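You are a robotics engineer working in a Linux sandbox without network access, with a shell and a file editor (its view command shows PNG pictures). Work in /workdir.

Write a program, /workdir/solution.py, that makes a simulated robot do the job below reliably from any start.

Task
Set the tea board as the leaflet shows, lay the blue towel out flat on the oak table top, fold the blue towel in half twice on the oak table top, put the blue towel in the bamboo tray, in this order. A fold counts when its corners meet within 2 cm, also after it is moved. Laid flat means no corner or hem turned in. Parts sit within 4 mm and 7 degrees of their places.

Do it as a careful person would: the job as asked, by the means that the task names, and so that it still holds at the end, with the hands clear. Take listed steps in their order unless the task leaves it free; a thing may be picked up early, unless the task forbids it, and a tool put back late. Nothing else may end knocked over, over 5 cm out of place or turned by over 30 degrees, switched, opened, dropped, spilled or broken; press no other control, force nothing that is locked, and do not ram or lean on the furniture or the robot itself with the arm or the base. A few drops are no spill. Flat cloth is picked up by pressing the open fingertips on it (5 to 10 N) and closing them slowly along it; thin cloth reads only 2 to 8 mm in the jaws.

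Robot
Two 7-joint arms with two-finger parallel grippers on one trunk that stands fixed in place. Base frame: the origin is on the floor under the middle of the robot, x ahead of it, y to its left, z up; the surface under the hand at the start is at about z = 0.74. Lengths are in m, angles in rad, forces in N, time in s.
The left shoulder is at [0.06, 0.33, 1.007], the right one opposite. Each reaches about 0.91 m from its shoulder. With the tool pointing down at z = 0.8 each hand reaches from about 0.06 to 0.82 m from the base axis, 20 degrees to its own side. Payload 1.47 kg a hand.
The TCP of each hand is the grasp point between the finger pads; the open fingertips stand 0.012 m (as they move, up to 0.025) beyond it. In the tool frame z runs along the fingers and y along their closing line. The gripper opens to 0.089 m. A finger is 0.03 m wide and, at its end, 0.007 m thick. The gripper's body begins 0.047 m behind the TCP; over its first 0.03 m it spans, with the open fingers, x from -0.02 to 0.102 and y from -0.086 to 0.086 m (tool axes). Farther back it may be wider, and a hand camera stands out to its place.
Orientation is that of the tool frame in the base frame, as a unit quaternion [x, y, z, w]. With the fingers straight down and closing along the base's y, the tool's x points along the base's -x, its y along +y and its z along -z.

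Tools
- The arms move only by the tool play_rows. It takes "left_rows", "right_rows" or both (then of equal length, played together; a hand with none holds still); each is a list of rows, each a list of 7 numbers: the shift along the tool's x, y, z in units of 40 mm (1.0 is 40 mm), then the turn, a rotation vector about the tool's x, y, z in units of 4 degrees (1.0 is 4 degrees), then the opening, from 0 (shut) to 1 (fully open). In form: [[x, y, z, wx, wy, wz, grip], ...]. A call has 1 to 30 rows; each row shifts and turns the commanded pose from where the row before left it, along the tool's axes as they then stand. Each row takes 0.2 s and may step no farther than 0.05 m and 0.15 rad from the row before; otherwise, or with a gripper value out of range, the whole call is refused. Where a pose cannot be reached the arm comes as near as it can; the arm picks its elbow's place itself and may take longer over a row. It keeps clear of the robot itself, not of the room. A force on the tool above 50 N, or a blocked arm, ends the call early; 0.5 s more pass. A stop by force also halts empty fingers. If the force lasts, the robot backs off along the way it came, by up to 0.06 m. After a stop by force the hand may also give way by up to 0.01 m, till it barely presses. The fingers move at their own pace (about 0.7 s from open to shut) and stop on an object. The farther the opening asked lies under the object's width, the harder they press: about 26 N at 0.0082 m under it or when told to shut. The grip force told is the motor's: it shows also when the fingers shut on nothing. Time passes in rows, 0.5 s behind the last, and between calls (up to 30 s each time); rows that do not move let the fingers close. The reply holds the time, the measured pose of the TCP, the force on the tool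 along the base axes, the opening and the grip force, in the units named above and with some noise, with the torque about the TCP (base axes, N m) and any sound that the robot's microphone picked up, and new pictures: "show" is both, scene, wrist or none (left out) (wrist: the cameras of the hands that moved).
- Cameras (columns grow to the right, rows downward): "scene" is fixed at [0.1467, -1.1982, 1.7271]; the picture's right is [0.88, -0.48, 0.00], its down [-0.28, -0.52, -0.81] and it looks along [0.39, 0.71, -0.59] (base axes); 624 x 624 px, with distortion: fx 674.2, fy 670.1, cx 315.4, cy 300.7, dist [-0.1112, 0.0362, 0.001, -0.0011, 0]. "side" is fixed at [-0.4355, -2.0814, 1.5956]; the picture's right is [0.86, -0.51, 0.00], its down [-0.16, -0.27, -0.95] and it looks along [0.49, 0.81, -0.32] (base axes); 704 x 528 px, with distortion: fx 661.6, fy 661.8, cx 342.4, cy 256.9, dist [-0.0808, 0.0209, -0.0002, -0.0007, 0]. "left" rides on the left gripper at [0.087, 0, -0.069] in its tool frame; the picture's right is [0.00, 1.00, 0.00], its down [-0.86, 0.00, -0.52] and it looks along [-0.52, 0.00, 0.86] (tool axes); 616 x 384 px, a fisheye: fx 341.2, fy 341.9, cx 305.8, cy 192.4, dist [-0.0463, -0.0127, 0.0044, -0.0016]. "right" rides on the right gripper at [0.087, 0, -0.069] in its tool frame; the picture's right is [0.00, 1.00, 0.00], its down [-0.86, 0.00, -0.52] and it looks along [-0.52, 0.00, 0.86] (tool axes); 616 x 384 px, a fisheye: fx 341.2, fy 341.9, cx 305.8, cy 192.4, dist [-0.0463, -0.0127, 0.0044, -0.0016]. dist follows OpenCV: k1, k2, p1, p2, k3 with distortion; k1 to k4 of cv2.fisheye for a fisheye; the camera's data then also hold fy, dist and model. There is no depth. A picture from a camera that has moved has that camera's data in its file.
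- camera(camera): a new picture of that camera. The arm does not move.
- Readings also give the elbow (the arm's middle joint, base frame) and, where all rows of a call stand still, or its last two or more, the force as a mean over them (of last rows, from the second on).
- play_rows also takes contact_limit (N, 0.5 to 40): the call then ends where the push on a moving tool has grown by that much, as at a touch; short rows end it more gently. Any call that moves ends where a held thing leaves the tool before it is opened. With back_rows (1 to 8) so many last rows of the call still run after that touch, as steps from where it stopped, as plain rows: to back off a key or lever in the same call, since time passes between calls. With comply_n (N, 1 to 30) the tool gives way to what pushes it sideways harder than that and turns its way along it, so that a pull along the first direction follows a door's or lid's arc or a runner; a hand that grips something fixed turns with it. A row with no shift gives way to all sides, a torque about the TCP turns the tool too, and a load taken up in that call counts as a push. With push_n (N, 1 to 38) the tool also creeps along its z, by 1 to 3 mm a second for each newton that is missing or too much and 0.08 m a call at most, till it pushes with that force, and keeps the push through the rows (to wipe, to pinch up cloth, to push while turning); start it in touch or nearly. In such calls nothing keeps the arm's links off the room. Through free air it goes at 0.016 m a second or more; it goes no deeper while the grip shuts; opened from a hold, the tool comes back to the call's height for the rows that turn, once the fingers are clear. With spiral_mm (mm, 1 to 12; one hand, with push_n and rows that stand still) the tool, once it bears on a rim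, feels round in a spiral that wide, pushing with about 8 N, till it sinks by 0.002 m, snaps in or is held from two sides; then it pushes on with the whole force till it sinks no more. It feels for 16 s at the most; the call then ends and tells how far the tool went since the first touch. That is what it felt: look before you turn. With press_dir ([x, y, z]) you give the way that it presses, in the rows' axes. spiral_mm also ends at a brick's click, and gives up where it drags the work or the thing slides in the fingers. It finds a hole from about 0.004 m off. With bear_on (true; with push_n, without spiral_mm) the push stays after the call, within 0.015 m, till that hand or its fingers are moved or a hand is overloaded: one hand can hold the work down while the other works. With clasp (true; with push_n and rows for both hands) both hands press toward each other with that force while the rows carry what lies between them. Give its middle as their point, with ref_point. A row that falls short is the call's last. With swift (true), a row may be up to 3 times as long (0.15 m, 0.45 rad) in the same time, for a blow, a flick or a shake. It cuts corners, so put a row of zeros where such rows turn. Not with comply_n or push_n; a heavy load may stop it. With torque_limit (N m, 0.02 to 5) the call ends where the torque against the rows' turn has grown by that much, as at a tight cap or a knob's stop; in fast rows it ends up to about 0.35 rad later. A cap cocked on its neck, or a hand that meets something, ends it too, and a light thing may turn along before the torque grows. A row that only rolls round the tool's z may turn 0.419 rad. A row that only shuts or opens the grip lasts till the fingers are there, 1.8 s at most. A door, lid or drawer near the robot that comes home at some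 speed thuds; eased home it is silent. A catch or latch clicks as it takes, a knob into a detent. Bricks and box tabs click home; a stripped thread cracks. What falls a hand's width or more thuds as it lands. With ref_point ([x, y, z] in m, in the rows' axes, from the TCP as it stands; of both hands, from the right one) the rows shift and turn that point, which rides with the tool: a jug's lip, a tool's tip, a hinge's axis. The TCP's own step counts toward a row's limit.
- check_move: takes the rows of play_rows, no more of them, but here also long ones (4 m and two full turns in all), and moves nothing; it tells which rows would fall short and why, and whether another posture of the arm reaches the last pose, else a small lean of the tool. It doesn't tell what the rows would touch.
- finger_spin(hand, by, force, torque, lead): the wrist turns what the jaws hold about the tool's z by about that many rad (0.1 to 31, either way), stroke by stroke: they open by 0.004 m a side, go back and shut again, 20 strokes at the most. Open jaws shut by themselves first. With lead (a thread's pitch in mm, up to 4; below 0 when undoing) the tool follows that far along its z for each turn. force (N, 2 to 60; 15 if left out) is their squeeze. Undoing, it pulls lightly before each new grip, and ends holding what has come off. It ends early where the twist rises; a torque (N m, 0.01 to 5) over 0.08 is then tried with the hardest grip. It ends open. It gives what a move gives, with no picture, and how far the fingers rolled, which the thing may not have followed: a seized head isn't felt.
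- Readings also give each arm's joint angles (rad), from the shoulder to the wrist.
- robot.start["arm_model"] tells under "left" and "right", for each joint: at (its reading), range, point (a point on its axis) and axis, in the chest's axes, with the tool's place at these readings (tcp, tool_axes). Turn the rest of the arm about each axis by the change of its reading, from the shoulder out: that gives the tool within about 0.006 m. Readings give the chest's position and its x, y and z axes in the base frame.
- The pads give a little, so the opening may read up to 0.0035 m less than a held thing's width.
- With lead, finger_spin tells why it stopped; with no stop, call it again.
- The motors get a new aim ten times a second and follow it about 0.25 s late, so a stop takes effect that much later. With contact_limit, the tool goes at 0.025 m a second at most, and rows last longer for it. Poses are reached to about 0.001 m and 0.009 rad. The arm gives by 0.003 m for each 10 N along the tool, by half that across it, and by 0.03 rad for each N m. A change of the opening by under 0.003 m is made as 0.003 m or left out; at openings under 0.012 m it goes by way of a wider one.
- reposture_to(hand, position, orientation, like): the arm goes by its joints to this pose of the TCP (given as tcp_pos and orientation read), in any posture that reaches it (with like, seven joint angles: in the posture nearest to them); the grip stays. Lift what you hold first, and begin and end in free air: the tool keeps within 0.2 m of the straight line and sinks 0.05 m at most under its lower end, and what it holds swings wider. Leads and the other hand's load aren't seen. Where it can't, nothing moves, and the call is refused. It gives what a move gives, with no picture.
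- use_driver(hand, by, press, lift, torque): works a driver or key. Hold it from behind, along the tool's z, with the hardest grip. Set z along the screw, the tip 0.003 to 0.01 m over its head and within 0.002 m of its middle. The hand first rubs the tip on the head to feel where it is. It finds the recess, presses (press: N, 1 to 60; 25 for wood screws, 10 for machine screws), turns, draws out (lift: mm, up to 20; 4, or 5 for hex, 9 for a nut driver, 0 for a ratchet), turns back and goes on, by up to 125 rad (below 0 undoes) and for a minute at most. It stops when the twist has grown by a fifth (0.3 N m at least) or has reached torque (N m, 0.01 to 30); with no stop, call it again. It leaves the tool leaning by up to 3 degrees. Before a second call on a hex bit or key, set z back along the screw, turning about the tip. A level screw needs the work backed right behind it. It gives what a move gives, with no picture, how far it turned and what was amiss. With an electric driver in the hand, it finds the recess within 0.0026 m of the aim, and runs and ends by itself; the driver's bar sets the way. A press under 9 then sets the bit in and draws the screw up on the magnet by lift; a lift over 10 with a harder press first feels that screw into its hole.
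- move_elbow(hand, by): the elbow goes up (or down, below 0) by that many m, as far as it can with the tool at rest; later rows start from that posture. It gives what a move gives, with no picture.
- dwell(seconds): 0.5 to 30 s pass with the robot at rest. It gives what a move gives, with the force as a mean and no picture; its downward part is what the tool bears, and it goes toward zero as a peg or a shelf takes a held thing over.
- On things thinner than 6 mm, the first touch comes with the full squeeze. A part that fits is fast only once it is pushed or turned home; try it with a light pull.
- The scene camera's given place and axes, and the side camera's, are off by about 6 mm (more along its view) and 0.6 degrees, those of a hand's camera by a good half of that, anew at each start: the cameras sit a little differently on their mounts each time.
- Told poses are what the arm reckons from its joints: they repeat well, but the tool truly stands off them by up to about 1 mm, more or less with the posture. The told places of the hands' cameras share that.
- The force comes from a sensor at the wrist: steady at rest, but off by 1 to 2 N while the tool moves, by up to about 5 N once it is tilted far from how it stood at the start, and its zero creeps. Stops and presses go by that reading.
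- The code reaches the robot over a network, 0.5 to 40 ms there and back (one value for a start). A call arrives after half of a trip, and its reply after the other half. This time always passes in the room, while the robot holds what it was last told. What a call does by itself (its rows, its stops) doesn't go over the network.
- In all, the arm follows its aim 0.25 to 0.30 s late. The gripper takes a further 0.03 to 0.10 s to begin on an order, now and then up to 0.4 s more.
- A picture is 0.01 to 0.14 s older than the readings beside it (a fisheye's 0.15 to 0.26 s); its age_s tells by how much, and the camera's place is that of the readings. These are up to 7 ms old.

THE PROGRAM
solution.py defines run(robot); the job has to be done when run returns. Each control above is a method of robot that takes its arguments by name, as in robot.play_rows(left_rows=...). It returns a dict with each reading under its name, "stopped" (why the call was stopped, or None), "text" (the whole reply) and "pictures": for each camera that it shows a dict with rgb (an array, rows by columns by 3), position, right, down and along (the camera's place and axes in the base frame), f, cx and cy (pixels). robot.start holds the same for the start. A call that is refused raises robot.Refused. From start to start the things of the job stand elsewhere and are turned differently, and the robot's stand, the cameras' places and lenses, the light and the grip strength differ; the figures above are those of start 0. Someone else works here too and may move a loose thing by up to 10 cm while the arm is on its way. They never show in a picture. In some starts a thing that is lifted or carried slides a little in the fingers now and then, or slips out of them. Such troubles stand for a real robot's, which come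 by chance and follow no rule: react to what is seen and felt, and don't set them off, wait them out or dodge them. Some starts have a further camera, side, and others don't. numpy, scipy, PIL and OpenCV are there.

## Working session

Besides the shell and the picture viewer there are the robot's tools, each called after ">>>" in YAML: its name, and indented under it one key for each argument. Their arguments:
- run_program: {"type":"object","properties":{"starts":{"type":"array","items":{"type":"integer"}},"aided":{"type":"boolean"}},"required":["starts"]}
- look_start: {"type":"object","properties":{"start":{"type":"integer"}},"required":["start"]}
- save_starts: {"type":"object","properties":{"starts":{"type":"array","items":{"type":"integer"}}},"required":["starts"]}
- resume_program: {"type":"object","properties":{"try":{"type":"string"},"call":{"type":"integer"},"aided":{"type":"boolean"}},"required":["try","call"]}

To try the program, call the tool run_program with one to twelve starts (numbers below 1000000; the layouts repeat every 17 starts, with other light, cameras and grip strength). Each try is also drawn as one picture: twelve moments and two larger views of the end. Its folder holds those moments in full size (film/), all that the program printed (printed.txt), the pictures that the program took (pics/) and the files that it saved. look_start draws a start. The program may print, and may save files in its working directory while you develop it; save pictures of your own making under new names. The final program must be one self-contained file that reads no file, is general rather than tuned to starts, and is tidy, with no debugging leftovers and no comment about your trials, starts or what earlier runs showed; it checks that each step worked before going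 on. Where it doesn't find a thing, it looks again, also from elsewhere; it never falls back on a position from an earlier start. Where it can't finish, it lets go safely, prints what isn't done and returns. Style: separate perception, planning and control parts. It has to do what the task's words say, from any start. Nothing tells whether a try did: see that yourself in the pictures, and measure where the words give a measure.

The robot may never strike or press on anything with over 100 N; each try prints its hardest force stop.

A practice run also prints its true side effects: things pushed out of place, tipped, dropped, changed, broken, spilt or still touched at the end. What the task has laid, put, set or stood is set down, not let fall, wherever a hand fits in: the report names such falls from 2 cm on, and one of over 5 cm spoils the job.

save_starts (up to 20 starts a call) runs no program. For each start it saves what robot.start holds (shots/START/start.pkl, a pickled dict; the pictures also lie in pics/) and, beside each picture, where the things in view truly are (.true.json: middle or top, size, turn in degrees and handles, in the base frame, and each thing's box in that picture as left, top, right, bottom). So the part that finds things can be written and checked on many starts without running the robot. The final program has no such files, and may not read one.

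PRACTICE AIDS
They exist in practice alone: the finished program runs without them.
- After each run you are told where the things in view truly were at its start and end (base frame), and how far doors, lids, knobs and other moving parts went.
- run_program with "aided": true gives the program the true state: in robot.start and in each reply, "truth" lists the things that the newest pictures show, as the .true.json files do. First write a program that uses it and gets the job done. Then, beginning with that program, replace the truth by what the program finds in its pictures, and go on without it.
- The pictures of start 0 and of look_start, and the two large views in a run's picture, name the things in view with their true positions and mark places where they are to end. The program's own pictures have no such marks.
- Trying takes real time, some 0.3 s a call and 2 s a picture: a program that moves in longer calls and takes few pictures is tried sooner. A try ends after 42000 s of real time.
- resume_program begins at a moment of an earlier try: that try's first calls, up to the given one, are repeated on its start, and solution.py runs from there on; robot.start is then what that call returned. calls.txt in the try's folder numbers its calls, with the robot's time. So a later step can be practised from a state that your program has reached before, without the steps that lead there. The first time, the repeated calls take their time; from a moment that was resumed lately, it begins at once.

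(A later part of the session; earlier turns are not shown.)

View /tmp/a.png

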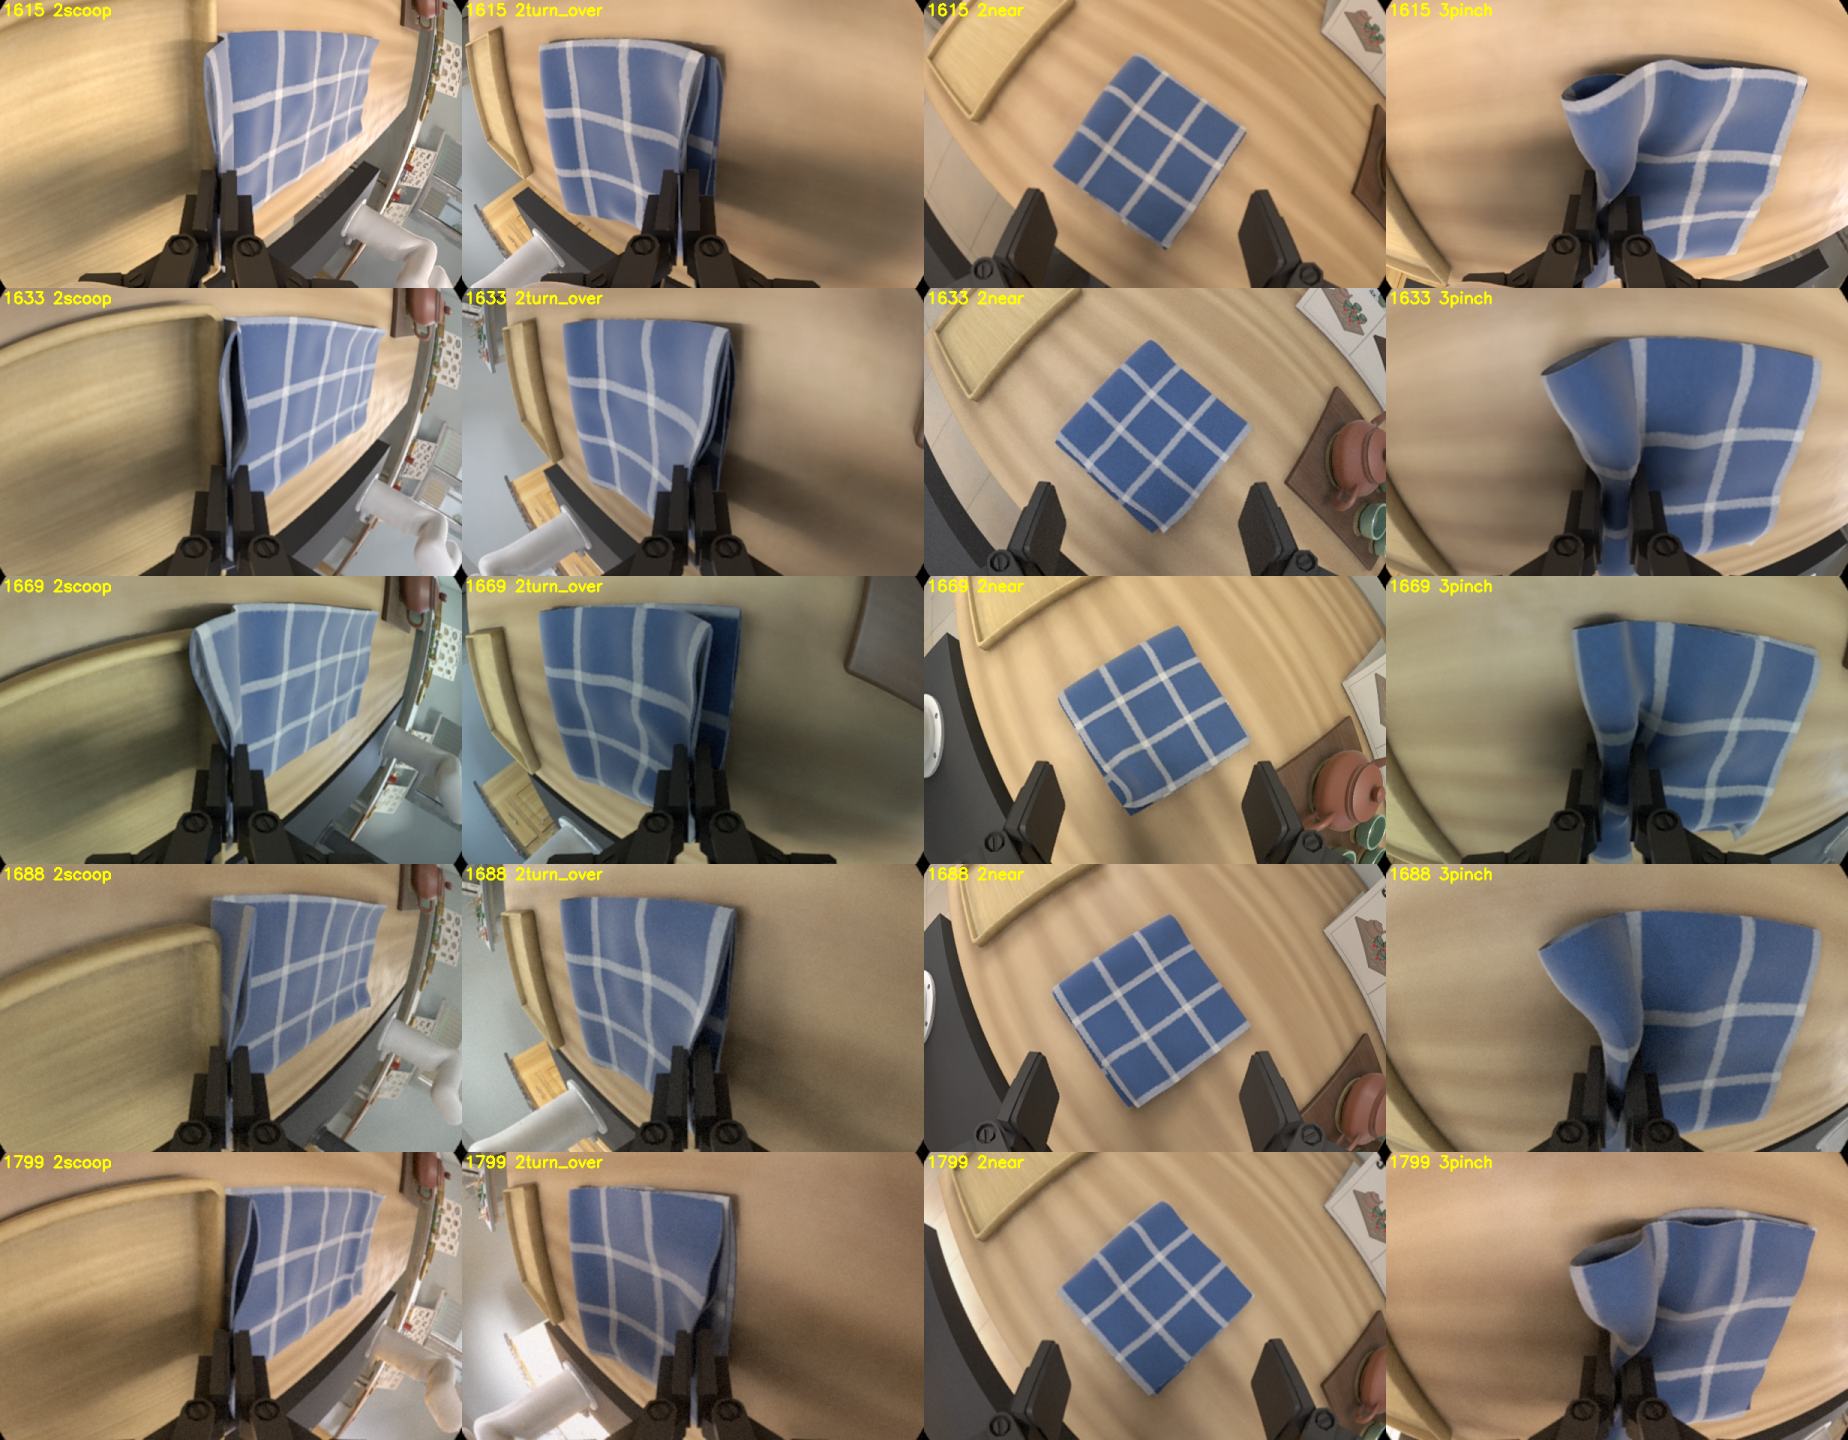

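```bash
cd /workdir; cat parts/70_tea.py; grep -v "^LOOK\|^   \|^LAY\|^FOLD\|^STOW\|^SPREAD\|^  TAKE" runs/038_start1615/log.txt | cut -c1-250
```

```text
# ---------------------------------------------------------------- the job: the tea set

class TeaSet:
    """As the leaflet shows: the teapot in the big ring, with its spout to the left when seen
    from it toward the cups; then the infuser in it, the lid on that, and a cup in each small ring."""

    HAND = "right"
    LOOKOUTS = ((0.41, 0.02), (0.41, -0.36), (0.3, -0.2), (0.33, 0.1), (0.48, -0.52), (0.55, -0.15))
    FOOT_OVER_BOARD = {POT: 0.0, INFUSER: 0.028, LID: 0.059, CUP: 0.0}
    SEATED = 0.0025         # a part that stops higher than this over its seat has landed on an edge
    TRIES = 6

    def __init__(self, station):
        self.station, self.arms = station, station.arms
        self.board = None
        self.loose, self.placed = [], []
        self.towel = np.zeros((0, 3))

    def run(self):
        for hand in SHOULDER:
            self.arms.reposture(hand, self.station.home(hand))
        self.survey(self.calibrate())
        for kind in (POT, INFUSER, LID):
            self.set_part(kind, POT_SEAT)
        for seat in sorted(CUP_SEATS, key=lambda seat: -self.board.point(seat)[0]):
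            self.set_part(CUP, seat)

    # -- finding things

    def lookout(self, index):
        place = at(self.LOOKOUTS[index], self.station.z)
        pose = looking_at(place, 0.43, allowed_yaw(self.HAND, place, 0.0), 0.42)
        return self.station.look_from(self.HAND, pose, MAX_OPENING)

    def find_board(self):
        views = []
        for index in range(len(self.LOOKOUTS)):
            views.append(self.lookout(index))
            found = [find_board(view, self.station.z, MAP_LOW, MAP_HIGH) for view in views[-2:] if index > 0]
            if any(found):
                self.board = max(filter(None, found), key=lambda board: board.quality)
                return views
        raise Unfinished("the tea board was not found")

    def calibrate(self):
        """Looks at the board from all round, to learn how the camera sits on the hand.
        Returns the views from the lookouts."""
        for _ in range(3):
            far = self.find_board()
            middle = self.board.point((0, 0))
            stands = ((allowed_yaw(self.HAND, middle, 0.0), 0.27, 0.0), (-1.57, 0.24, 0.3), (-3.14, 0.3, 0.6), (-4.6, 0.24, 0.1))
            near = [self.station.look_from(self.HAND, looking_at(middle, distance, yaw, tilt), ceiling=0.12)
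                    for yaw, distance, tilt in stands]
            mount, board = calibrate(near + far[-2:], self.board)
            if all(fit_board([view], board).quality > 0.55 for view in near):
                self.station.mounts[self.HAND], self.board = mount, board
                for view in far:
                    view.remount(mount)
                return far
        raise Unfinished("the tea board could not be measured")

    def survey(self, views=()):
        """Finds the loose parts afresh, from more places as long as some are missing."""
        views, self.loose = list(views), []
        for index in range(len(self.LOOKOUTS)):
            if index >= len(views):
                views.append(self.lookout(index))
                self.follow_board(views[index])
            self.station.table.add(views[index], self.station.z)
            self.station.table.add_under(board_points(self.board))
            self.note_parts(views[index])
            if index > 0 and not any(self.missing(kind) for kind in self.FOOT_OVER_BOARD):
                break
        self.towel = towel_points(views, self.station.z)
        self.station.table.add_under(np.vstack([self.towel] + [body_points(thing) for thing in self.loose]))
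        for pot in (thing for thing in self.loose if thing.kind is POT):
            pot.spout, _ = find_spout(views, pot.foot)

    def missing(self, kind, among=None):
        among = self.loose + self.placed if among is None else among
        return (4 if kind is CUP else 1) - sum(thing.kind is kind for thing in among)

    def note_parts(self, view):
        """Adds what the view shows to the loose parts; of two at one place, the clearer is kept."""
        surface = ndimage.binary_dilation(self.station.table.surface(), np.ones((9, 9)))
        things = list(self.loose)
        for kind in (kind for kind in self.FOOT_OVER_BOARD if self.missing(kind, self.placed)):
            for thing in find_parts(view, kind, self.station.z, MAP_LOW, MAP_HIGH, 6):
                if self.over_board(thing.foot):
                    top = view.slide_to(thing.foot + kind.height * UP, self.station.z + BOARD_TOP + kind.height)
                    thing = fit_part(view, kind, top - kind.height * UP)
                if surface[map_cells(thing.foot)]:
                    thing.quality += 0.3 * (kind is POT) - 0.3 * norm(thing.foot[:2] - view.place[:2])
                    things.append(thing)
        self.loose = []
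        for thing in sorted(things, key=lambda thing: -thing.quality):
            apart = all(norm((thing.foot - other.foot)[:2]) > 0.6 * (thing.kind.radius + other.kind.radius)
                        for other in self.loose + self.placed)
            if apart and self.missing(thing.kind):
                self.loose.append(thing)

    def over_board(self, place):
        return bool(np.all(abs(turned(place[:2] - self.board.middle[:2], -self.board.yaw)) < BOARD_SIZE / 2))

    def free_rings(self, but=None):
        """The rings that nothing hides, leaving out the one at the place but."""
        hidden = [thing.foot for thing in self.placed] + ([] if but is None else [but])
        return [ring for ring in RINGS if all(norm((self.board.point(ring[0]) - h)[:2]) > 0.02 for h in hidden)]

    def follow_board(self, view, but=None):
        """Measures the board anew, and tells if it has been moved; what stands on it has gone along."""
        rings = self.free_rings(but)
        here = fit_board([view], self.board, rings)
        found = here if here.quality > 0.45 else find_board(view, self.station.z, MAP_LOW, MAP_HIGH, rings)
        if found is None or (found is not here and found.quality < here.quality + 0.2):
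            return False
        found.yaw = self.board.yaw + wrap(found.yaw - self.board.yaw, math.pi)
        shift = max(norm(found.point(seat) - self.board.point(seat)) for seat, _, _ in RINGS)
        print("   board", round(shift * 1000, 1), round(found.quality, 2))
        if norm(view.place - found.middle) > 0.3 and shift < 0.012:
            return False
        for thing in self.placed:
            local = turned(thing.foot[:2] - self.board.middle[:2], -self.board.yaw)
            thing.foot = at(found.point(local), thing.foot[2])
            thing.spout += found.yaw - self.board.yaw
        self.board = found
        return shift > 0.005

    def clutter(self, but=None):
        things = [body_points(thing) for thing in self.loose + self.placed if thing is not but]
        return np.vstack(things + [board_points(self.board), self.towel, self.station.table.backdrop(self.station.z)])

    def seat_of(self, kind, local):
        if kind in (INFUSER, LID):
            return at(self.placed[-1].foot, self.board.point(local)[2] + self.FOOT_OVER_BOARD[kind])
        return self.board.point(local)

    def hover(self, thing, yaw):
        back = 0.04 * heading(yaw) if thing.kind is POT else np.zeros(2)
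        pose = Pose(thing.foot + at(-back, thing.kind.height + 0.06), yaw)
        self.station.travel({self.HAND: pose}, {self.HAND: approach_opening(thing.kind)}, rest=2, ceiling=0.15)
        self.station.swing_elbow_out(self.HAND)
        return self.station.view(self.HAND)

    def refind(self, thing, view, least=0.45):
        """Measures a part anew, if it is still near where it was."""
        found = fit_part(view, thing.kind, thing.foot)
        if found.quality < least:
            near = find_parts(view, thing.kind, thing.foot[2], thing.foot[:2] - 0.12, thing.foot[:2] + 0.12)
            others = [other for other in self.loose + self.placed if other is not thing and other.kind is thing.kind]
            near = [t for t in near if all(norm((t.foot - other.foot)[:2]) > 0.025 for other in others)]
            found = min(near, key=lambda t: norm(t.foot - thing.foot), default=None)
        thing.quality = found.quality if found else 0.0
        if found:
            thing.foot = found.foot
        return found is not None

    def measure_pot(self, pot):
        """Tells the spout from the handle, from the side."""
        for _ in range(3):
            low, high = yaw_range(self.HAND, pot.foot)
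            yaws = [yaw for yaw in wrap(pot.spout) + math.pi * np.arange(-2.5, 2) if low <= yaw <= high]
            yaw = min(yaws, key=lambda yaw: abs(yaw - self.arms.pose(self.HAND).yaw))
            view = self.station.look_from(self.HAND, looking_at(pot.foot + 0.04 * UP, 0.22, yaw, -0.15), ceiling=0.15)
            if not self.refind(pot, view):
                return False
            pot.spout, margin = find_spout([view], pot.foot)
            if margin > 0.08 and abs(wrap(pot.spout - yaw - math.pi / 2, math.pi)) < 0.7:
                return True
        return False

    # -- moving them

    def set_part(self, kind, local):
        for _ in range(self.TRIES):
            things = [thing for thing in self.loose if thing.kind is kind]
            if things:
                thing = min(things, key=lambda thing: norm(thing.foot - self.board.point(local)))
                if self.take_and_set(thing, local):
                    self.loose.remove(thing)
                    self.placed.append(thing)
                    return
                if thing.quality > 0:
                    continue
            self.survey()
        raise Unfinished(f"the {kind.name} is not in its place")

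    def take_and_set(self, thing, local):
        """One try. If it fails, thing.quality tells whether the thing's place is still known."""
        kind = thing.kind
        if kind is POT and not self.measure_pot(thing):
            return False
        take, put = plan_grip(self.HAND, thing, self.seat_of(kind, local), self.board.yaw + math.pi / 2,
                              self.clutter(but=thing), self.arms.pose(self.HAND).yaw)
        before = thing.foot
        if not self.refind(thing, self.hover(thing, take)) or norm(thing.foot - before) > 0.012:
            return False
        if not self.grip(thing, take):
            return False
        origin, gap = thing.foot, self.deliver(thing, local, put)
        if gap is None and self.holds(kind) and self.carry(thing, origin, take):
            self.lower(holding(kind, origin, take))
        self.let_go(kind)
        thing.quality = 0.0
        return gap is not None and self.is_seated(thing, local, sure=gap < self.SEATED)

    def grip(self, thing, yaw):
        kind = thing.kind
        pose = holding(kind, thing.foot, yaw)
        over = pose.shifted(UP * (kind.height - kind.grip_height + 0.004))
        if self.arms.go(self.HAND, over.at_height(self.arms.pose(self.HAND).p[2]), over, rest=2, speed=0.15):
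            last = fit_part(self.station.view(self.HAND), kind, thing.foot)
            print("   last look", kind.name, np.round((last.foot - thing.foot) * 1000, 1), round(last.quality, 2))
            self.arms.go(self.HAND, pose, speed=0.025, contact_limit=7)
        if norm(self.arms.pose(self.HAND).p - pose.p) < 0.004:
            self.arms.jaws({self.HAND: max(0.0, kind.grip_width - 0.012)})
            if self.holds(kind):
                return True
        self.let_go(kind)
        return False

    def holds(self, kind):
        return abs(self.arms.opening(self.HAND) - kind.grip_width + 0.001) < 0.005

    def deliver(self, thing, local, yaw):
        """Carries a held part to its seat, also if that has moved, and lowers it there.
        Returns how far above the seat it stopped, or None."""
        kind, start = thing.kind, self.arms.pose(self.HAND)
        spout_offset, in_hand = thing.spout - start.yaw, start.p[2] - thing.foot[2]
        for _ in range(3):
            if kind is POT:
                yaw += wrap(self.board.yaw + math.pi / 2 - spout_offset - yaw)
            if not self.carry(thing, self.seat_of(kind, local), yaw):
                return None
            if self.follow_board(self.station.view(self.HAND), but=thing.foot):
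                continue
            thing.foot, thing.spout = self.seat_of(kind, local), yaw + spout_offset
            fingers_on_pot = 0.008 if kind is INFUSER else 0.0
            gap = self.feel_into_seat(Pose(thing.foot + (in_hand + fingers_on_pot) * UP, yaw))
            return gap if self.holds(kind) else None
        return None

    def carry(self, thing, seat, yaw):
        """Brings a held part to just over a seat; False if it did not get there."""
        kind, start = thing.kind, self.arms.pose(self.HAND)
        clutter, in_hand = self.clutter(but=thing), holding(kind, np.zeros(3), yaw).p
        radius = 0.08 if kind is POT else max(kind.radius, kind.grip_width / 2 + 0.013) + 0.007
        end = seat + (0.052 if kind is INFUSER else 0.024) * UP
        way = plan_carry(start.p - in_hand, end, radius, clutter, self.station.table.surface())
        lengths = np.cumsum([1e-6] + [norm((b - a)[:2]) + 1e-6 for a, b in zip(way, way[1:])])
        poses = [holding(kind, foot, start.yaw + share * (yaw - start.yaw))
                 for foot, share in zip(way, (lengths - lengths[0]) / (lengths[-1] - lengths[0]))]
        poses = keep_clear(poses, kind.grip_width, clutter) + [holding(kind, end, yaw)]
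        arrived = self.arms.go(self.HAND, *poses, speed=0.16, rest=2)
        thing.foot = self.arms.pose(self.HAND).p - in_hand
        return arrived and self.holds(kind)

    def lower(self, goal, over=0.0):
        """Lowers the hand until its load touches; returns how far above the goal that was."""
        here = self.arms.pose(self.HAND)
        over = goal.at_height(max(here.p[2], goal.p[2] + over))
        self.arms.go(self.HAND, here.at_height(over.p[2]), over, rest=1, speed=0.05)
        self.arms.go(self.HAND, goal.shifted(-0.005 * UP), speed=0.015, contact_limit=3)
        print("   lower: ended", np.round((self.arms.pose(self.HAND).p - goal.p) * 1000, 1))
        return self.arms.pose(self.HAND).p[2] - goal.p[2]

    def feel_into_seat(self, goal):
        """Lowers a part; if it lands on an edge, tries a little to each side."""
        tries = [(self.lower(goal), goal)]
        for side in spokes(4):
            if tries[-1][0] < self.SEATED:
                break
            beside = goal.shifted(at(0.0016 * side, 0.0))
            tries.append((self.lower(beside, tries[-1][0] + 0.002), beside))
        gap, best = min(tries, key=lambda tried: tried[0])
        return gap if best is tries[-1][1] else self.lower(best, tries[-1][0] + 0.002)

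    def let_go(self, kind):
        self.arms.jaws({self.HAND: approach_opening(kind)})
        here = self.arms.pose(self.HAND)
        self.arms.go(self.HAND, here.shifted(UP * (kind.height - kind.grip_height + 0.01)), speed=0.1)

    def is_seated(self, thing, local, sure):
        """Looks at a part that was set down; unless it was felt to sit, the picture has to be clear."""
        view = self.hover(thing, self.arms.pose(self.HAND).yaw)
        self.follow_board(view, but=thing.foot)
        seat = self.seat_of(thing.kind, local)
        if not self.refind(thing, view, 0.25 if sure else 0.45):
            return False
        print("   seated:", thing.kind.name, np.round((thing.foot - seat) * 1000, 1), round(thing.quality, 2))
        miss = norm((thing.foot - seat)[:2])
        return miss < 0.004 if sure else miss < 0.002 and thing.quality > 0.8

RESULT pot 1.3 z0.752 t0 yaw0 | ser 2.7 z0.780 t0 | lid 2.7 z0.811 t0 | cup 1.3 z0.752 t0 | cup 1.0 z0.752 t0 | cup 2.6 z0.748 t15 | cup 0.7 z0.752 t0 real 813.6157500743866
DONE real 3448.8624811172485
real 3448.8625247478485
```

```bash
cd /workdir; cat parts/40_plan.py; python3 dev/sum.py 038
```

```text
# ---------------------------------------------------------------- planning: room for the hand

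EASY_STRETCH, FULL_STRETCH = 0.6, 0.635


def body_points(thing):
    """Points on a part's outside."""
    kind, rim = thing.kind, spokes(20)
    if kind is POT:
        line = np.vstack([SPOUT_LINE + [0.004, 0.003], (HANDLE_LINE + [0.004, 0.003]) * [-1, 1]])
        levels = ((0.035, 0.012), (0.043, 0.025), (0.041, 0.042), (0.032, 0.064), (0.015, 0.064))
        extra = [at(line[:, :1] * heading(thing.spout), line[:, 1])]
    elif kind is LID:
        levels, extra = ((0.029, 0.009), (0.018, 0.015), (0.007, 0.032)), []
    else:
        levels = [(kind.radius, kind.height * share) for share in (0.4, 0.7, 1.0)] + [(0.012, kind.height)]
        extra = []
    return thing.foot + np.vstack([at(rim * radius, z) for radius, z in levels] + extra)


def board_points(board):
    local = plane_grid(-BOARD_SIZE / 2, BOARD_SIZE / 2 + 0.001, 0.01295).reshape(-1, 2)
    rings = [board.point(seat + spokes(20) * outer, RING_TOP) for seat, _, outer in RINGS]
    return np.vstack([board.point(local)] + rings)


def hand_boxes(opening):
    """The hand as boxes (low and high corner) in the tool's frame, for its side toward +y."""
    tip, half = finger_reach(opening), opening / 2
    return np.array([[[-0.015, half, tip - 0.014], [0.015, half + 0.007, tip]],
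                     [[-0.015, half, tip - 0.036], [0.015, half + 0.011, tip - 0.014]],
                     [[-0.018, half, -0.047], [0.018, half + 0.03, tip - 0.036]],
                     [[-0.02, 0.0, -0.08], [0.04, max(0.06, half + 0.042), -0.047]],
                     [[0.04, 0.0, -0.12], [0.112, 0.027, -0.047]],
                     [[-0.07, 0.0, -0.26], [0.06, 0.06, -0.08]]])


def hand_room(pose, opening, clutter):
    """The least distance between the hand and any of the points."""
    local = (clutter[np.linalg.norm(clutter[:, :2] - pose.p[:2], axis=1) < 0.22] - pose.p) @ pose.axes
    local[:, 1] = abs(local[:, 1])
    boxes = hand_boxes(opening)
    outside = np.maximum(boxes[:, 0] - local[:, None], local[:, None] - boxes[:, 1])
    gaps = np.linalg.norm(np.maximum(outside, 0), axis=-1) + np.minimum(outside.max(-1), 0)
    return float(gaps.min(initial=0.1))


def yaw_range(hand, place):
    """The yaws that the last joint allows with some to spare, over a place."""
    bearing = angle_of(place[:2] - SHOULDER[hand][:2])
    return (bearing - 6.0, bearing - 0.2) if hand == "right" else (bearing + 0.2, bearing + 6.0)


def allowed_yaw(hand, place, wish):
    return float(np.clip(wish, *yaw_range(hand, place)))


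def wrist_allows(hand, pose):
    """Leaning uses up some of the last joint's range."""
    low, high = yaw_range(hand, pose.p)
    return low <= pose.yaw - norm(pose.lean) and pose.yaw + norm(pose.lean) <= high


def easy_posture(hand, pose, swing=0.0):
    """Rough joint angles for a pose, with the elbow up or swung outward, and no joint near its end."""
    bearing, stretch = angle_of(pose.p[:2] - SHOULDER[hand][:2]), arm_stretch(hand, pose)
    mirror = 1 if hand == "right" else -1
    return [mirror * bearing + 0.7 * swing, 3.6 * stretch - 1.5, -swing, 3.6 - 3.7 * stretch, -swing, 1.2,
            float(np.clip(mirror * (bearing - pose.yaw) - math.pi + 0.6 * swing, -2.9, 2.9))]


def arm_stretch(hand, pose):
    """How far the wrist is from the shoulder; the arm is straight at about 0.65."""
    along = pose.axes[:, 2]
    flange = pose.p - 0.247 * along - SHOULDER[hand]
    return norm(flange - 0.076 * unit(flange - (flange @ along) * along))


def within_reach(hand, pose):
    """The pose, drawn in toward the shoulder if the arm would be too straight there."""
    for _ in range(3):
        pose = pose.shifted(at(unit(SHOULDER[hand][:2] - pose.p[:2]), 0.0) * max(0.0, arm_stretch(hand, pose) - FULL_STRETCH))
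    return pose


def looking_at(target, distance, yaw, tilt=CAMERA_TILT):
    """The pose from which the camera has the target in its middle; with the full tilt, from above."""
    pose = Pose(np.zeros(3), yaw, -heading(yaw) * tilt)
    return replace(pose, p=target - pose.axes @ (distance * CAMERA_AXES[2] + CAMERA_IN_TOOL))


# ---------------------------------------------------------------- planning: moving a part

def approach_opening(kind):
    return min(MAX_OPENING, kind.grip_width + (0.02 if kind is LID else 0.012))


def holding(kind, foot, yaw):
    return Pose(foot + UP * (kind.grip_height + finger_reach(kind.grip_width)), yaw)


def plan_grip(hand, thing, seat, spout, clutter, yaw_now):
    """The yaws at which to take a part and to set it on its seat."""
    kind, opening = thing.kind, approach_opening(thing.kind)

    def options(foot, yaws):
        low, high = yaw_range(hand, foot)
        return [(yaw, min(0.012, hand_room(holding(kind, foot, yaw), opening, clutter)))
                for yaw in yaws if low <= yaw <= high]

    if kind is POT:
        askew = np.radians([0, -12, 12, -24, 24, -36, 36])
        yaws = (np.arange(-3, 4)[:, None] * math.pi + askew).ravel()
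        pairs = [(a, b) for a in options(thing.foot, wrap(thing.spout) + yaws) for b in options(seat, wrap(spout) + yaws)
                 if abs(wrap((b[0] - a[0]) - (spout - thing.spout))) < 0.01]
    else:
        yaws = np.radians(np.arange(-400, 401, 10))
        pairs = itertools.product(options(thing.foot, yaws), options(seat, yaws))

    def merit(pair):
        (take, room), (put, room_after) = pair
        askew = abs(wrap(take - thing.spout, math.pi)) if kind is POT else 0.0
        return (2000 * min(room, room_after) + 500 * (room + room_after) - 20 * askew
                - abs(put - take) - 0.7 * abs(take - yaw_now))

    (take, _), (put, _) = max(pairs, key=merit)
    return take, put


def plan_carry(start, end, radius, clutter, surface):
    """A way for a part's foot that keeps low, over the table and round things rather than over them,
    but leaves room for the part to slide a little in the fingers."""
    def height(a, b):
        span = b[:2] - a[:2]
        share = np.clip((clutter[:, :2] - a[:2]) @ span / max(span @ span, 1e-9), 0, 1)
        near = np.linalg.norm(clutter[:, :2] - a[:2] - share[:, None] * span, axis=1) < radius
        return max(start[2], clutter[near, 2].max(initial=0.0)) + 0.022

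    def cost(way):
        legs = list(zip(way, way[1:]))
        return sum(norm(b[:2] - a[:2]) * (0.001 + height(a, b) - start[2]) for a, b in legs) + 0.0005 * len(legs)

    inland = ndimage.binary_erosion(surface, np.ones((17, 17)))[::5, ::5]
    stops = MAP_GRID[::5, ::5][inland]
    detour = np.linalg.norm(stops - start[:2], axis=1) + np.linalg.norm(stops - end[:2], axis=1)
    stops = stops[detour < norm(end[:2] - start[:2]) + 0.2]
    way = min([[start, end]] + [[start, at(stop, 0.0), end] for stop in stops], key=cost)
    heights = [height(a, b) for a, b in zip(way, way[1:])]
    heights[-1] = max(heights[-1], end[2])
    points = []
    for a, b, z in zip(way, way[1:], heights):
        points += [at(a, z), at(b, z)]
    return points


def keep_clear(poses, opening, clutter):
    """Raises the level legs of a way until the hand has room all along them."""
    for i, (a, b) in enumerate(zip(poses, poses[1:])):
        if norm((b.p - a.p)[:2]) < 0.01:
            continue
        for _ in range(8):
            if all(hand_room(a.toward(b, t), opening, clutter) > 0.004 for t in np.linspace(0, 1, 16)):
                break
            a, b = a.shifted(0.01 * UP), b.shifted(0.01 * UP)
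        poses[i], poses[i + 1] = a, b
    return poses

== 1615 [146 a.28] 2 HANGFAIL [159 a.26] 2 [183 a.61] 2 [201 a.98 O g12 r10] s [209 a1.00 O g11 r9] 2 [227 a1.00 F g7 r7] 2 [249 a.52] 
   <FOLD1 True 5.5> [262 a.25] 
   <FOLD2 True 14.5> 1 [282 a.25] 
   <STOWED True 18.1>
== 1633 [126 a.27] 2 [144 a.84] 2 [164 a.96 g20 r22] 2 [182 a.98 F g7 r6] 2 [203 a.51] 
   <FOLD1 True 12.3> [217 a.25] 
   <FOLD2 True 22.3> 1 [237 a.24] 
   <STOWED False 20.0> 1 [263 a.41] 2
== 1651 [121 a.28] 2 [140 a.78] 2 [163 a.89 g8 r8] 2 [182 a.99 O g8 r6] s [191 a1.00 F g6 r5] 2 [212 a.51] 
   <FOLD1 True 33.6> [226 a.25] 
   <FOLD2 False 138.3> 1 [251 a.29] 2 [270 a.30] 2
== 1669 [123 a.24] 2 [142 a.54] 2 [162 a.97 O g9 r7] s [169 a.99 F g5 r4] 2 [190 a.52] 
   <FOLD1 True 14.5> [203 a.25] 
   <FOLD2 True 29.1> 1 [224 a.25] 
   <STOWED True 32.6> 1 [248 a.38] [250 a.38] 2 [270 a.49] 2
== 1688 [139 a.33] 2 [157 a.89 g31 r23] 2 [176 a.98 O g7 r7] 2 HANGFAIL [189 a.70] 2 [207 a.99 O g12 r10] s [216 a1.00 F g7 r6] 2 [237 a.52] 
   <FOLD1 True 14.0> [250 a.25] 
   <FOLD2 True 9.5> 1 [272 a.25] 
   <STOWED True 8.6>
== 1707 [123 a.22] moved [128 a.22] 2x 1 [146 a.57] 2 [164 a.78] 2 [183 a.99 g8 r5] 2 [201 a1.00 O g8 r5] s [208 a1.01 F g5 r6] 2 [229 a.53] 
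   <FOLD1 False 24.8> 1 [245 a.32] 2 HANGFAIL [258 a.24] 2 [278 a.43] 2 HANGFAIL
== 1725 [126 a.23] moved [131 a.23] 2x 1 [146 a.27] moved [151 a.26] 2x 2 [170 a.51] 2 [188 a.92 g6 r33] 2 [206 a1.00 F g6 r5] 2 [228 a.53] 
   <FOLD1 False 31.6> 1 [243 a.47] 2
== 1744 [127 a.33] 2 [145 a.93 g16 r12] 2 [165 a.97 O g11 r15] h [172 a.99 O g8 r6] s [179 a.99 F g6 r4] 2 [201 a.50] 
   <FOLD1 True 4.7> [212 a.50] [223 a.50] [234 a.49] 
   <FOLD2 False 279.1> 1 [250 a.45] 2 [269 a.39] 2
== 1762 [118 a.25] 2 [137 a.83] 2 [158 a.99 O g9 r10] s [167 a.99 F g7 r7] 2 [188 a.52] 
   <FOLD1 False 24.1> 1 [205 a.37] 2 [223 a.45] 2 [241 a.98 O g9 r7] s [248 a.98 O g8 r6] h [255 a1.00 O g8 r7] s
== 1781 [116 a.29] 2 [134 a.79] 2 [152 a.92 g14 r10] 2 [170 a.97 O g6 r13] h [177 a1.00 F g6 r5] 2 [199 a.51] 
   <FOLD1 True 12.3> [213 a.31] 
   <FOLD2 False 152.4> 1 [237 a.47] 2 [261 a.61] 2 [279 a.97 O g8 r6] h [286 a.99 F g7 r5] 2 [308 a.52] 
   <FOLD1 True 36.0> [321 a.26] 
   <FOLD2 True 34.3> 1 [342 a.25] 
   <STOWED True 33.2>
== 1799 [136 a.30] 2 [155 a.77] 2 [173 a.99 F g4 r5] 2 [194 a.51] 
   <FOLD1 True 21.2> [209 a.25] 
   <FOLD2 True 19.1> 1 [236 a.26] 
   <STOWED True 29.3> [265 a.27] 1x 1 [282 a.41] [284 a.41] 2
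== 1817 [120 a.26] 2 HANGFAIL [133 a.36] 2 [153 a.48] 2 [172 a.86 g4 r5] 2 [192 a.98 g28 r20] 2 [212 a.96 g33 r23] 2 [230 a.98 g29 r21] 2
```

```bash
cd /workdir; head -36 runs/038_start1615/log.txt | cut -c1-200; grep -n "" runs/038_start1615/trace.txt | sed -n '70,125p' | cut -c1-190 | grep -v "move_elbow" | awk '{$3="";print}' | sed 's/ M\[.*//' | cut -c1-170
```

```text
   board 3.2 0.93
   board 0.8 0.99
   last look teapot [0.  0.7 0. ] 1.0
   board 1.8 0.61
   lower: ended [0.3 0.4 1. ]
   board 1.0 0.7
   seated: teapot [ 1.3 -0.4  0. ] 0.94
   last look infuser [-0.6 -0.1  0. ] 0.87
   board 1.3 0.75
   lower: ended [-0.3  0.3 -0.4]
   board 0.2 0.75
   seated: infuser [-1.  -0.9  0. ] 0.71
   last look lid [-0.1  0.2  0. ] 0.8
   board 0.5 0.73
   lower: ended [0.2 0.8 0.1]
   board 0.3 0.81
   seated: lid [-0.  -0.2  0. ] 0.75
   last look cup [-0.7 -0.2  0. ] 0.85
   lower: ended [0.3 0.1 0. ]
   board 1.6 0.58
   seated: cup [ 0.6 -0.8  0. ] 0.9
   last look cup [-0.2  0.7  0. ] 0.96
   board 0.9 0.62
   lower: ended [ 0.3  0.5 10.5]
   lower: ended [-0.4 -0.2 10.1]
   lower: ended [ 0.3  0.1 11. ]
   lower: ended [ 0.7 -0.3 10.7]
   lower: ended [ 0.1  0.7 10. ]
   board 0.8 0.65
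   seated: cup [ 1.1 -1.1  0. ] 0.52
   last look cup [-0.1  0.8  0. ] 0.46
   board 0.4 0.64
   lower: ended [ 0.9 -0.7  0.4]
   board 0.7 0.64
   seated: cup [ 0.7 -1.3  0. ] 0.48
   last look cup [-0.2  0.2  0. ] 1.0
70:70 camera  take_and_set/grip/view
71:71 t=117.2  take_and_set/grip/_call | r [0.5002, -0.2811, 0.78] F[-0.1, -0.1, 0.2] op0.0595
72:72 t=118.1  grip/jaws/_call | r [0.5002, -0.2811, 0.7801] F[0.0, 0.0, 0.4] op0.0465
73:73 t=122.0  deliver/carry/_call | r [0.6982, -0.4962, 0.8165] F[-0.2, -0.1, -0.5] op0.0465
74:74 camera  take_and_set/deliver/view
75:75 t=124.5  feel_into_seat/lower/_call | r [0.6983, -0.4962, 0.8165] F[-0.1, -0.1, -0.2] op0.0465
76:76 t=127.1  feel_into_seat/lower/_call stopped in row 10 (right hand): the force on the tool changed by as much as was asked; the commanded pose now | r [0.6987, -0.49
77:77 t=128.0  let_go/jaws/_call | r [0.6987, -0.4961, 0.7921] F[0.1, -0.3, -0.1] op0.0605
78:78 t=128.9  take_and_set/let_go/_call | r [0.6983, -0.4962, 0.826] F[0.2, -0.5, -0.3] op0.0605
79:79 t=130.1  hover/travel/_call | r [0.6984, -0.4966, 0.8533] F[0.0, -0.3, 0.0] op0.0605
80:80 camera  is_seated/hover/view
81:81 t=133.2  hover/travel/_call | r [0.6094, -0.1882, 0.8424] F[0.1, -0.2, 0.3] op0.0605
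82:82 camera  take_and_set/hover/view
83:83 t=134.8  take_and_set/grip/_call | r [0.6093, -0.1897, 0.8082] F[0.0, -0.3, 0.0] op0.0605
84:84 camera  take_and_set/grip/view
85:85 t=136.6  take_and_set/grip/_call | r [0.6092, -0.1902, 0.7792] F[-0.4, -0.6, 0.3] op0.0605
86:86 t=137.7  grip/jaws/_call | r [0.6093, -0.1904, 0.7794] F[-0.2, -0.7, 0.3] op0.0473
87:87 t=142.4  deliver/carry/_call | r [0.6954, -0.4298, 0.8161] F[-0.2, -0.4, -0.4] op0.0473
88:88 camera  take_and_set/deliver/view
89:89 t=143.6  feel_into_seat/lower/_call | r [0.6969, -0.4289, 0.8161] F[-0.1, -0.2, -0.3] op0.0473
90:90 t=145.5  feel_into_seat/lower/_call stopped in row 7 (right hand): the force on the tool changed by as much as was asked; the commanded pose now l | r [0.6973, -0.4
91:91 t=146.7  feel_into_seat/lower/_call | r [0.6977, -0.4296, 0.8037] F[0.2, -0.5, -0.4] op0.0473
92:92 t=147.7  feel_into_seat/lower/_call stopped in row 3 (right hand): the force on the tool changed by as much as was asked; the commanded pose now l | r [0.6982, -0.4
93:93 t=148.9  feel_into_seat/lower/_call | r [0.697, -0.4275, 0.8032] F[0.1, -0.7, -0.4] op0.0473
94:94 t=150.0  feel_into_seat/lower/_call stopped in row 3 (right hand): the force on the tool changed by as much as was asked; the commanded pose now l | r [0.6973, -0.4
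95:95 t=151.1  feel_into_seat/lower/_call | r [0.6954, -0.4293, 0.8038] F[0.1, -0.3, -0.2] op0.0473
96:96 t=152.2  feel_into_seat/lower/_call stopped in row 3 (right hand): the force on the tool changed by as much as was asked; the commanded pose now l | r [0.6961, -0.4
97:97 t=153.3  feel_into_seat/lower/_call | r [0.6957, -0.4305, 0.8041] F[0.2, -0.2, -0.2] op0.0473
98:98 t=154.6  feel_into_seat/lower/_call stopped in row 4 (right hand): the force on the tool changed by as much as was asked; the commanded pose now l | r [0.6971, -0.4
99:99 t=155.5  let_go/jaws/_call | r [0.6964, -0.4311, 0.8014] F[0.0, -0.5, 0.2] op0.0598
100:100 t=156.4  take_and_set/let_go/_call | r [0.6962, -0.4301, 0.8357] F[0.1, -0.2, 0.3] op0.0598
101:101 t=157.5  hover/travel/_call | r [0.6966, -0.4296, 0.8529] F[0.0, -0.4, 0.0] op0.0598
102:102 camera  is_seated/hover/view
103:103 t=159.1  hover/travel/_call | r [0.6985, -0.4308, 0.853] F[0.1, -0.4, 0.1] op0.0598
104:104 camera  take_and_set/hover/view
105:105 t=160.6  take_and_set/grip/_call | r [0.6982, -0.4307, 0.8203] F[-0.1, -0.5, 0.0] op0.0598
106:106 camera  take_and_set/grip/view
107:107 t=162.4  take_and_set/grip/_call | r [0.6977, -0.4315, 0.7914] F[0.3, -0.5, 0.0] op0.0598
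108:108 t=163.3  grip/jaws/_call | r [0.6983, -0.4312, 0.7924] F[1.0, -0.7, 1.0] op0.0469
109:109 t=165.4  deliver/carry/_call | r [0.6961, -0.4301, 0.8149] F[0.0, -0.6, -0.3] op0.0469
110:110 camera  take_and_set/deliver/view
111:111 t=166.6  feel_into_seat/lower/_call | r [0.6966, -0.429, 0.8151] F[0.3, -0.6, -0.4] op0.0469
112:112 t=169.2  feel_into_seat/lower/_call stopped in row 10 (right hand): the force on the tool changed by as much as was asked; the commanded pose now | r [0.6977, -0.
113:113 t=170.2  let_go/jaws/_call | r [0.6972, -0.4302, 0.7924] F[-0.2, -0.4, -0.2] op0.0595
114:114 t=171.1  take_and_set/let_go/_call | r [0.6973, -0.4303, 0.8265] F[0.3, -0.5, -0.1] op0.0595
115:115 t=172.2  hover/travel/_call | r [0.6969, -0.4295, 0.8536] F[0.3, -0.3, 0.0] op0.0595
116:116 camera  is_seated/hover/view
117:117 t=175.3  hover/travel/_call | r [0.406, -0.2963, 0.8409] F[0.1, -0.2, 0.4] op0.0595
118:118 camera  take_and_set/hover/view
119:119 t=176.9  take_and_set/grip/_call | r [0.4079, -0.2968, 0.8087] F[0.1, -0.3, 0.0] op0.0595
120:120 camera  take_and_set/grip/view
121:121 t=178.7  take_and_set/grip/_call | r [0.4073, -0.2952, 0.7792] F[0.4, -0.5, 0.2] op0.0595
122:122 t=179.8  grip/jaws/_call | r [0.4074, -0.2953, 0.7794] F[0.4, -0.6, 0.7] op0.0473
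123:123 t=183.7  deliver/carry/_call | r [0.6249, -0.4967, 0.8155] F[-0.2, -0.2, -0.5] op0.0473
124:124 camera  take_and_set/deliver/view
125:125 t=184.9  feel_into_seat/lower/_call | r [0.6254, -0.4956, 0.8154] F[-0.2, -0.3, -0.3] op0.0473
```

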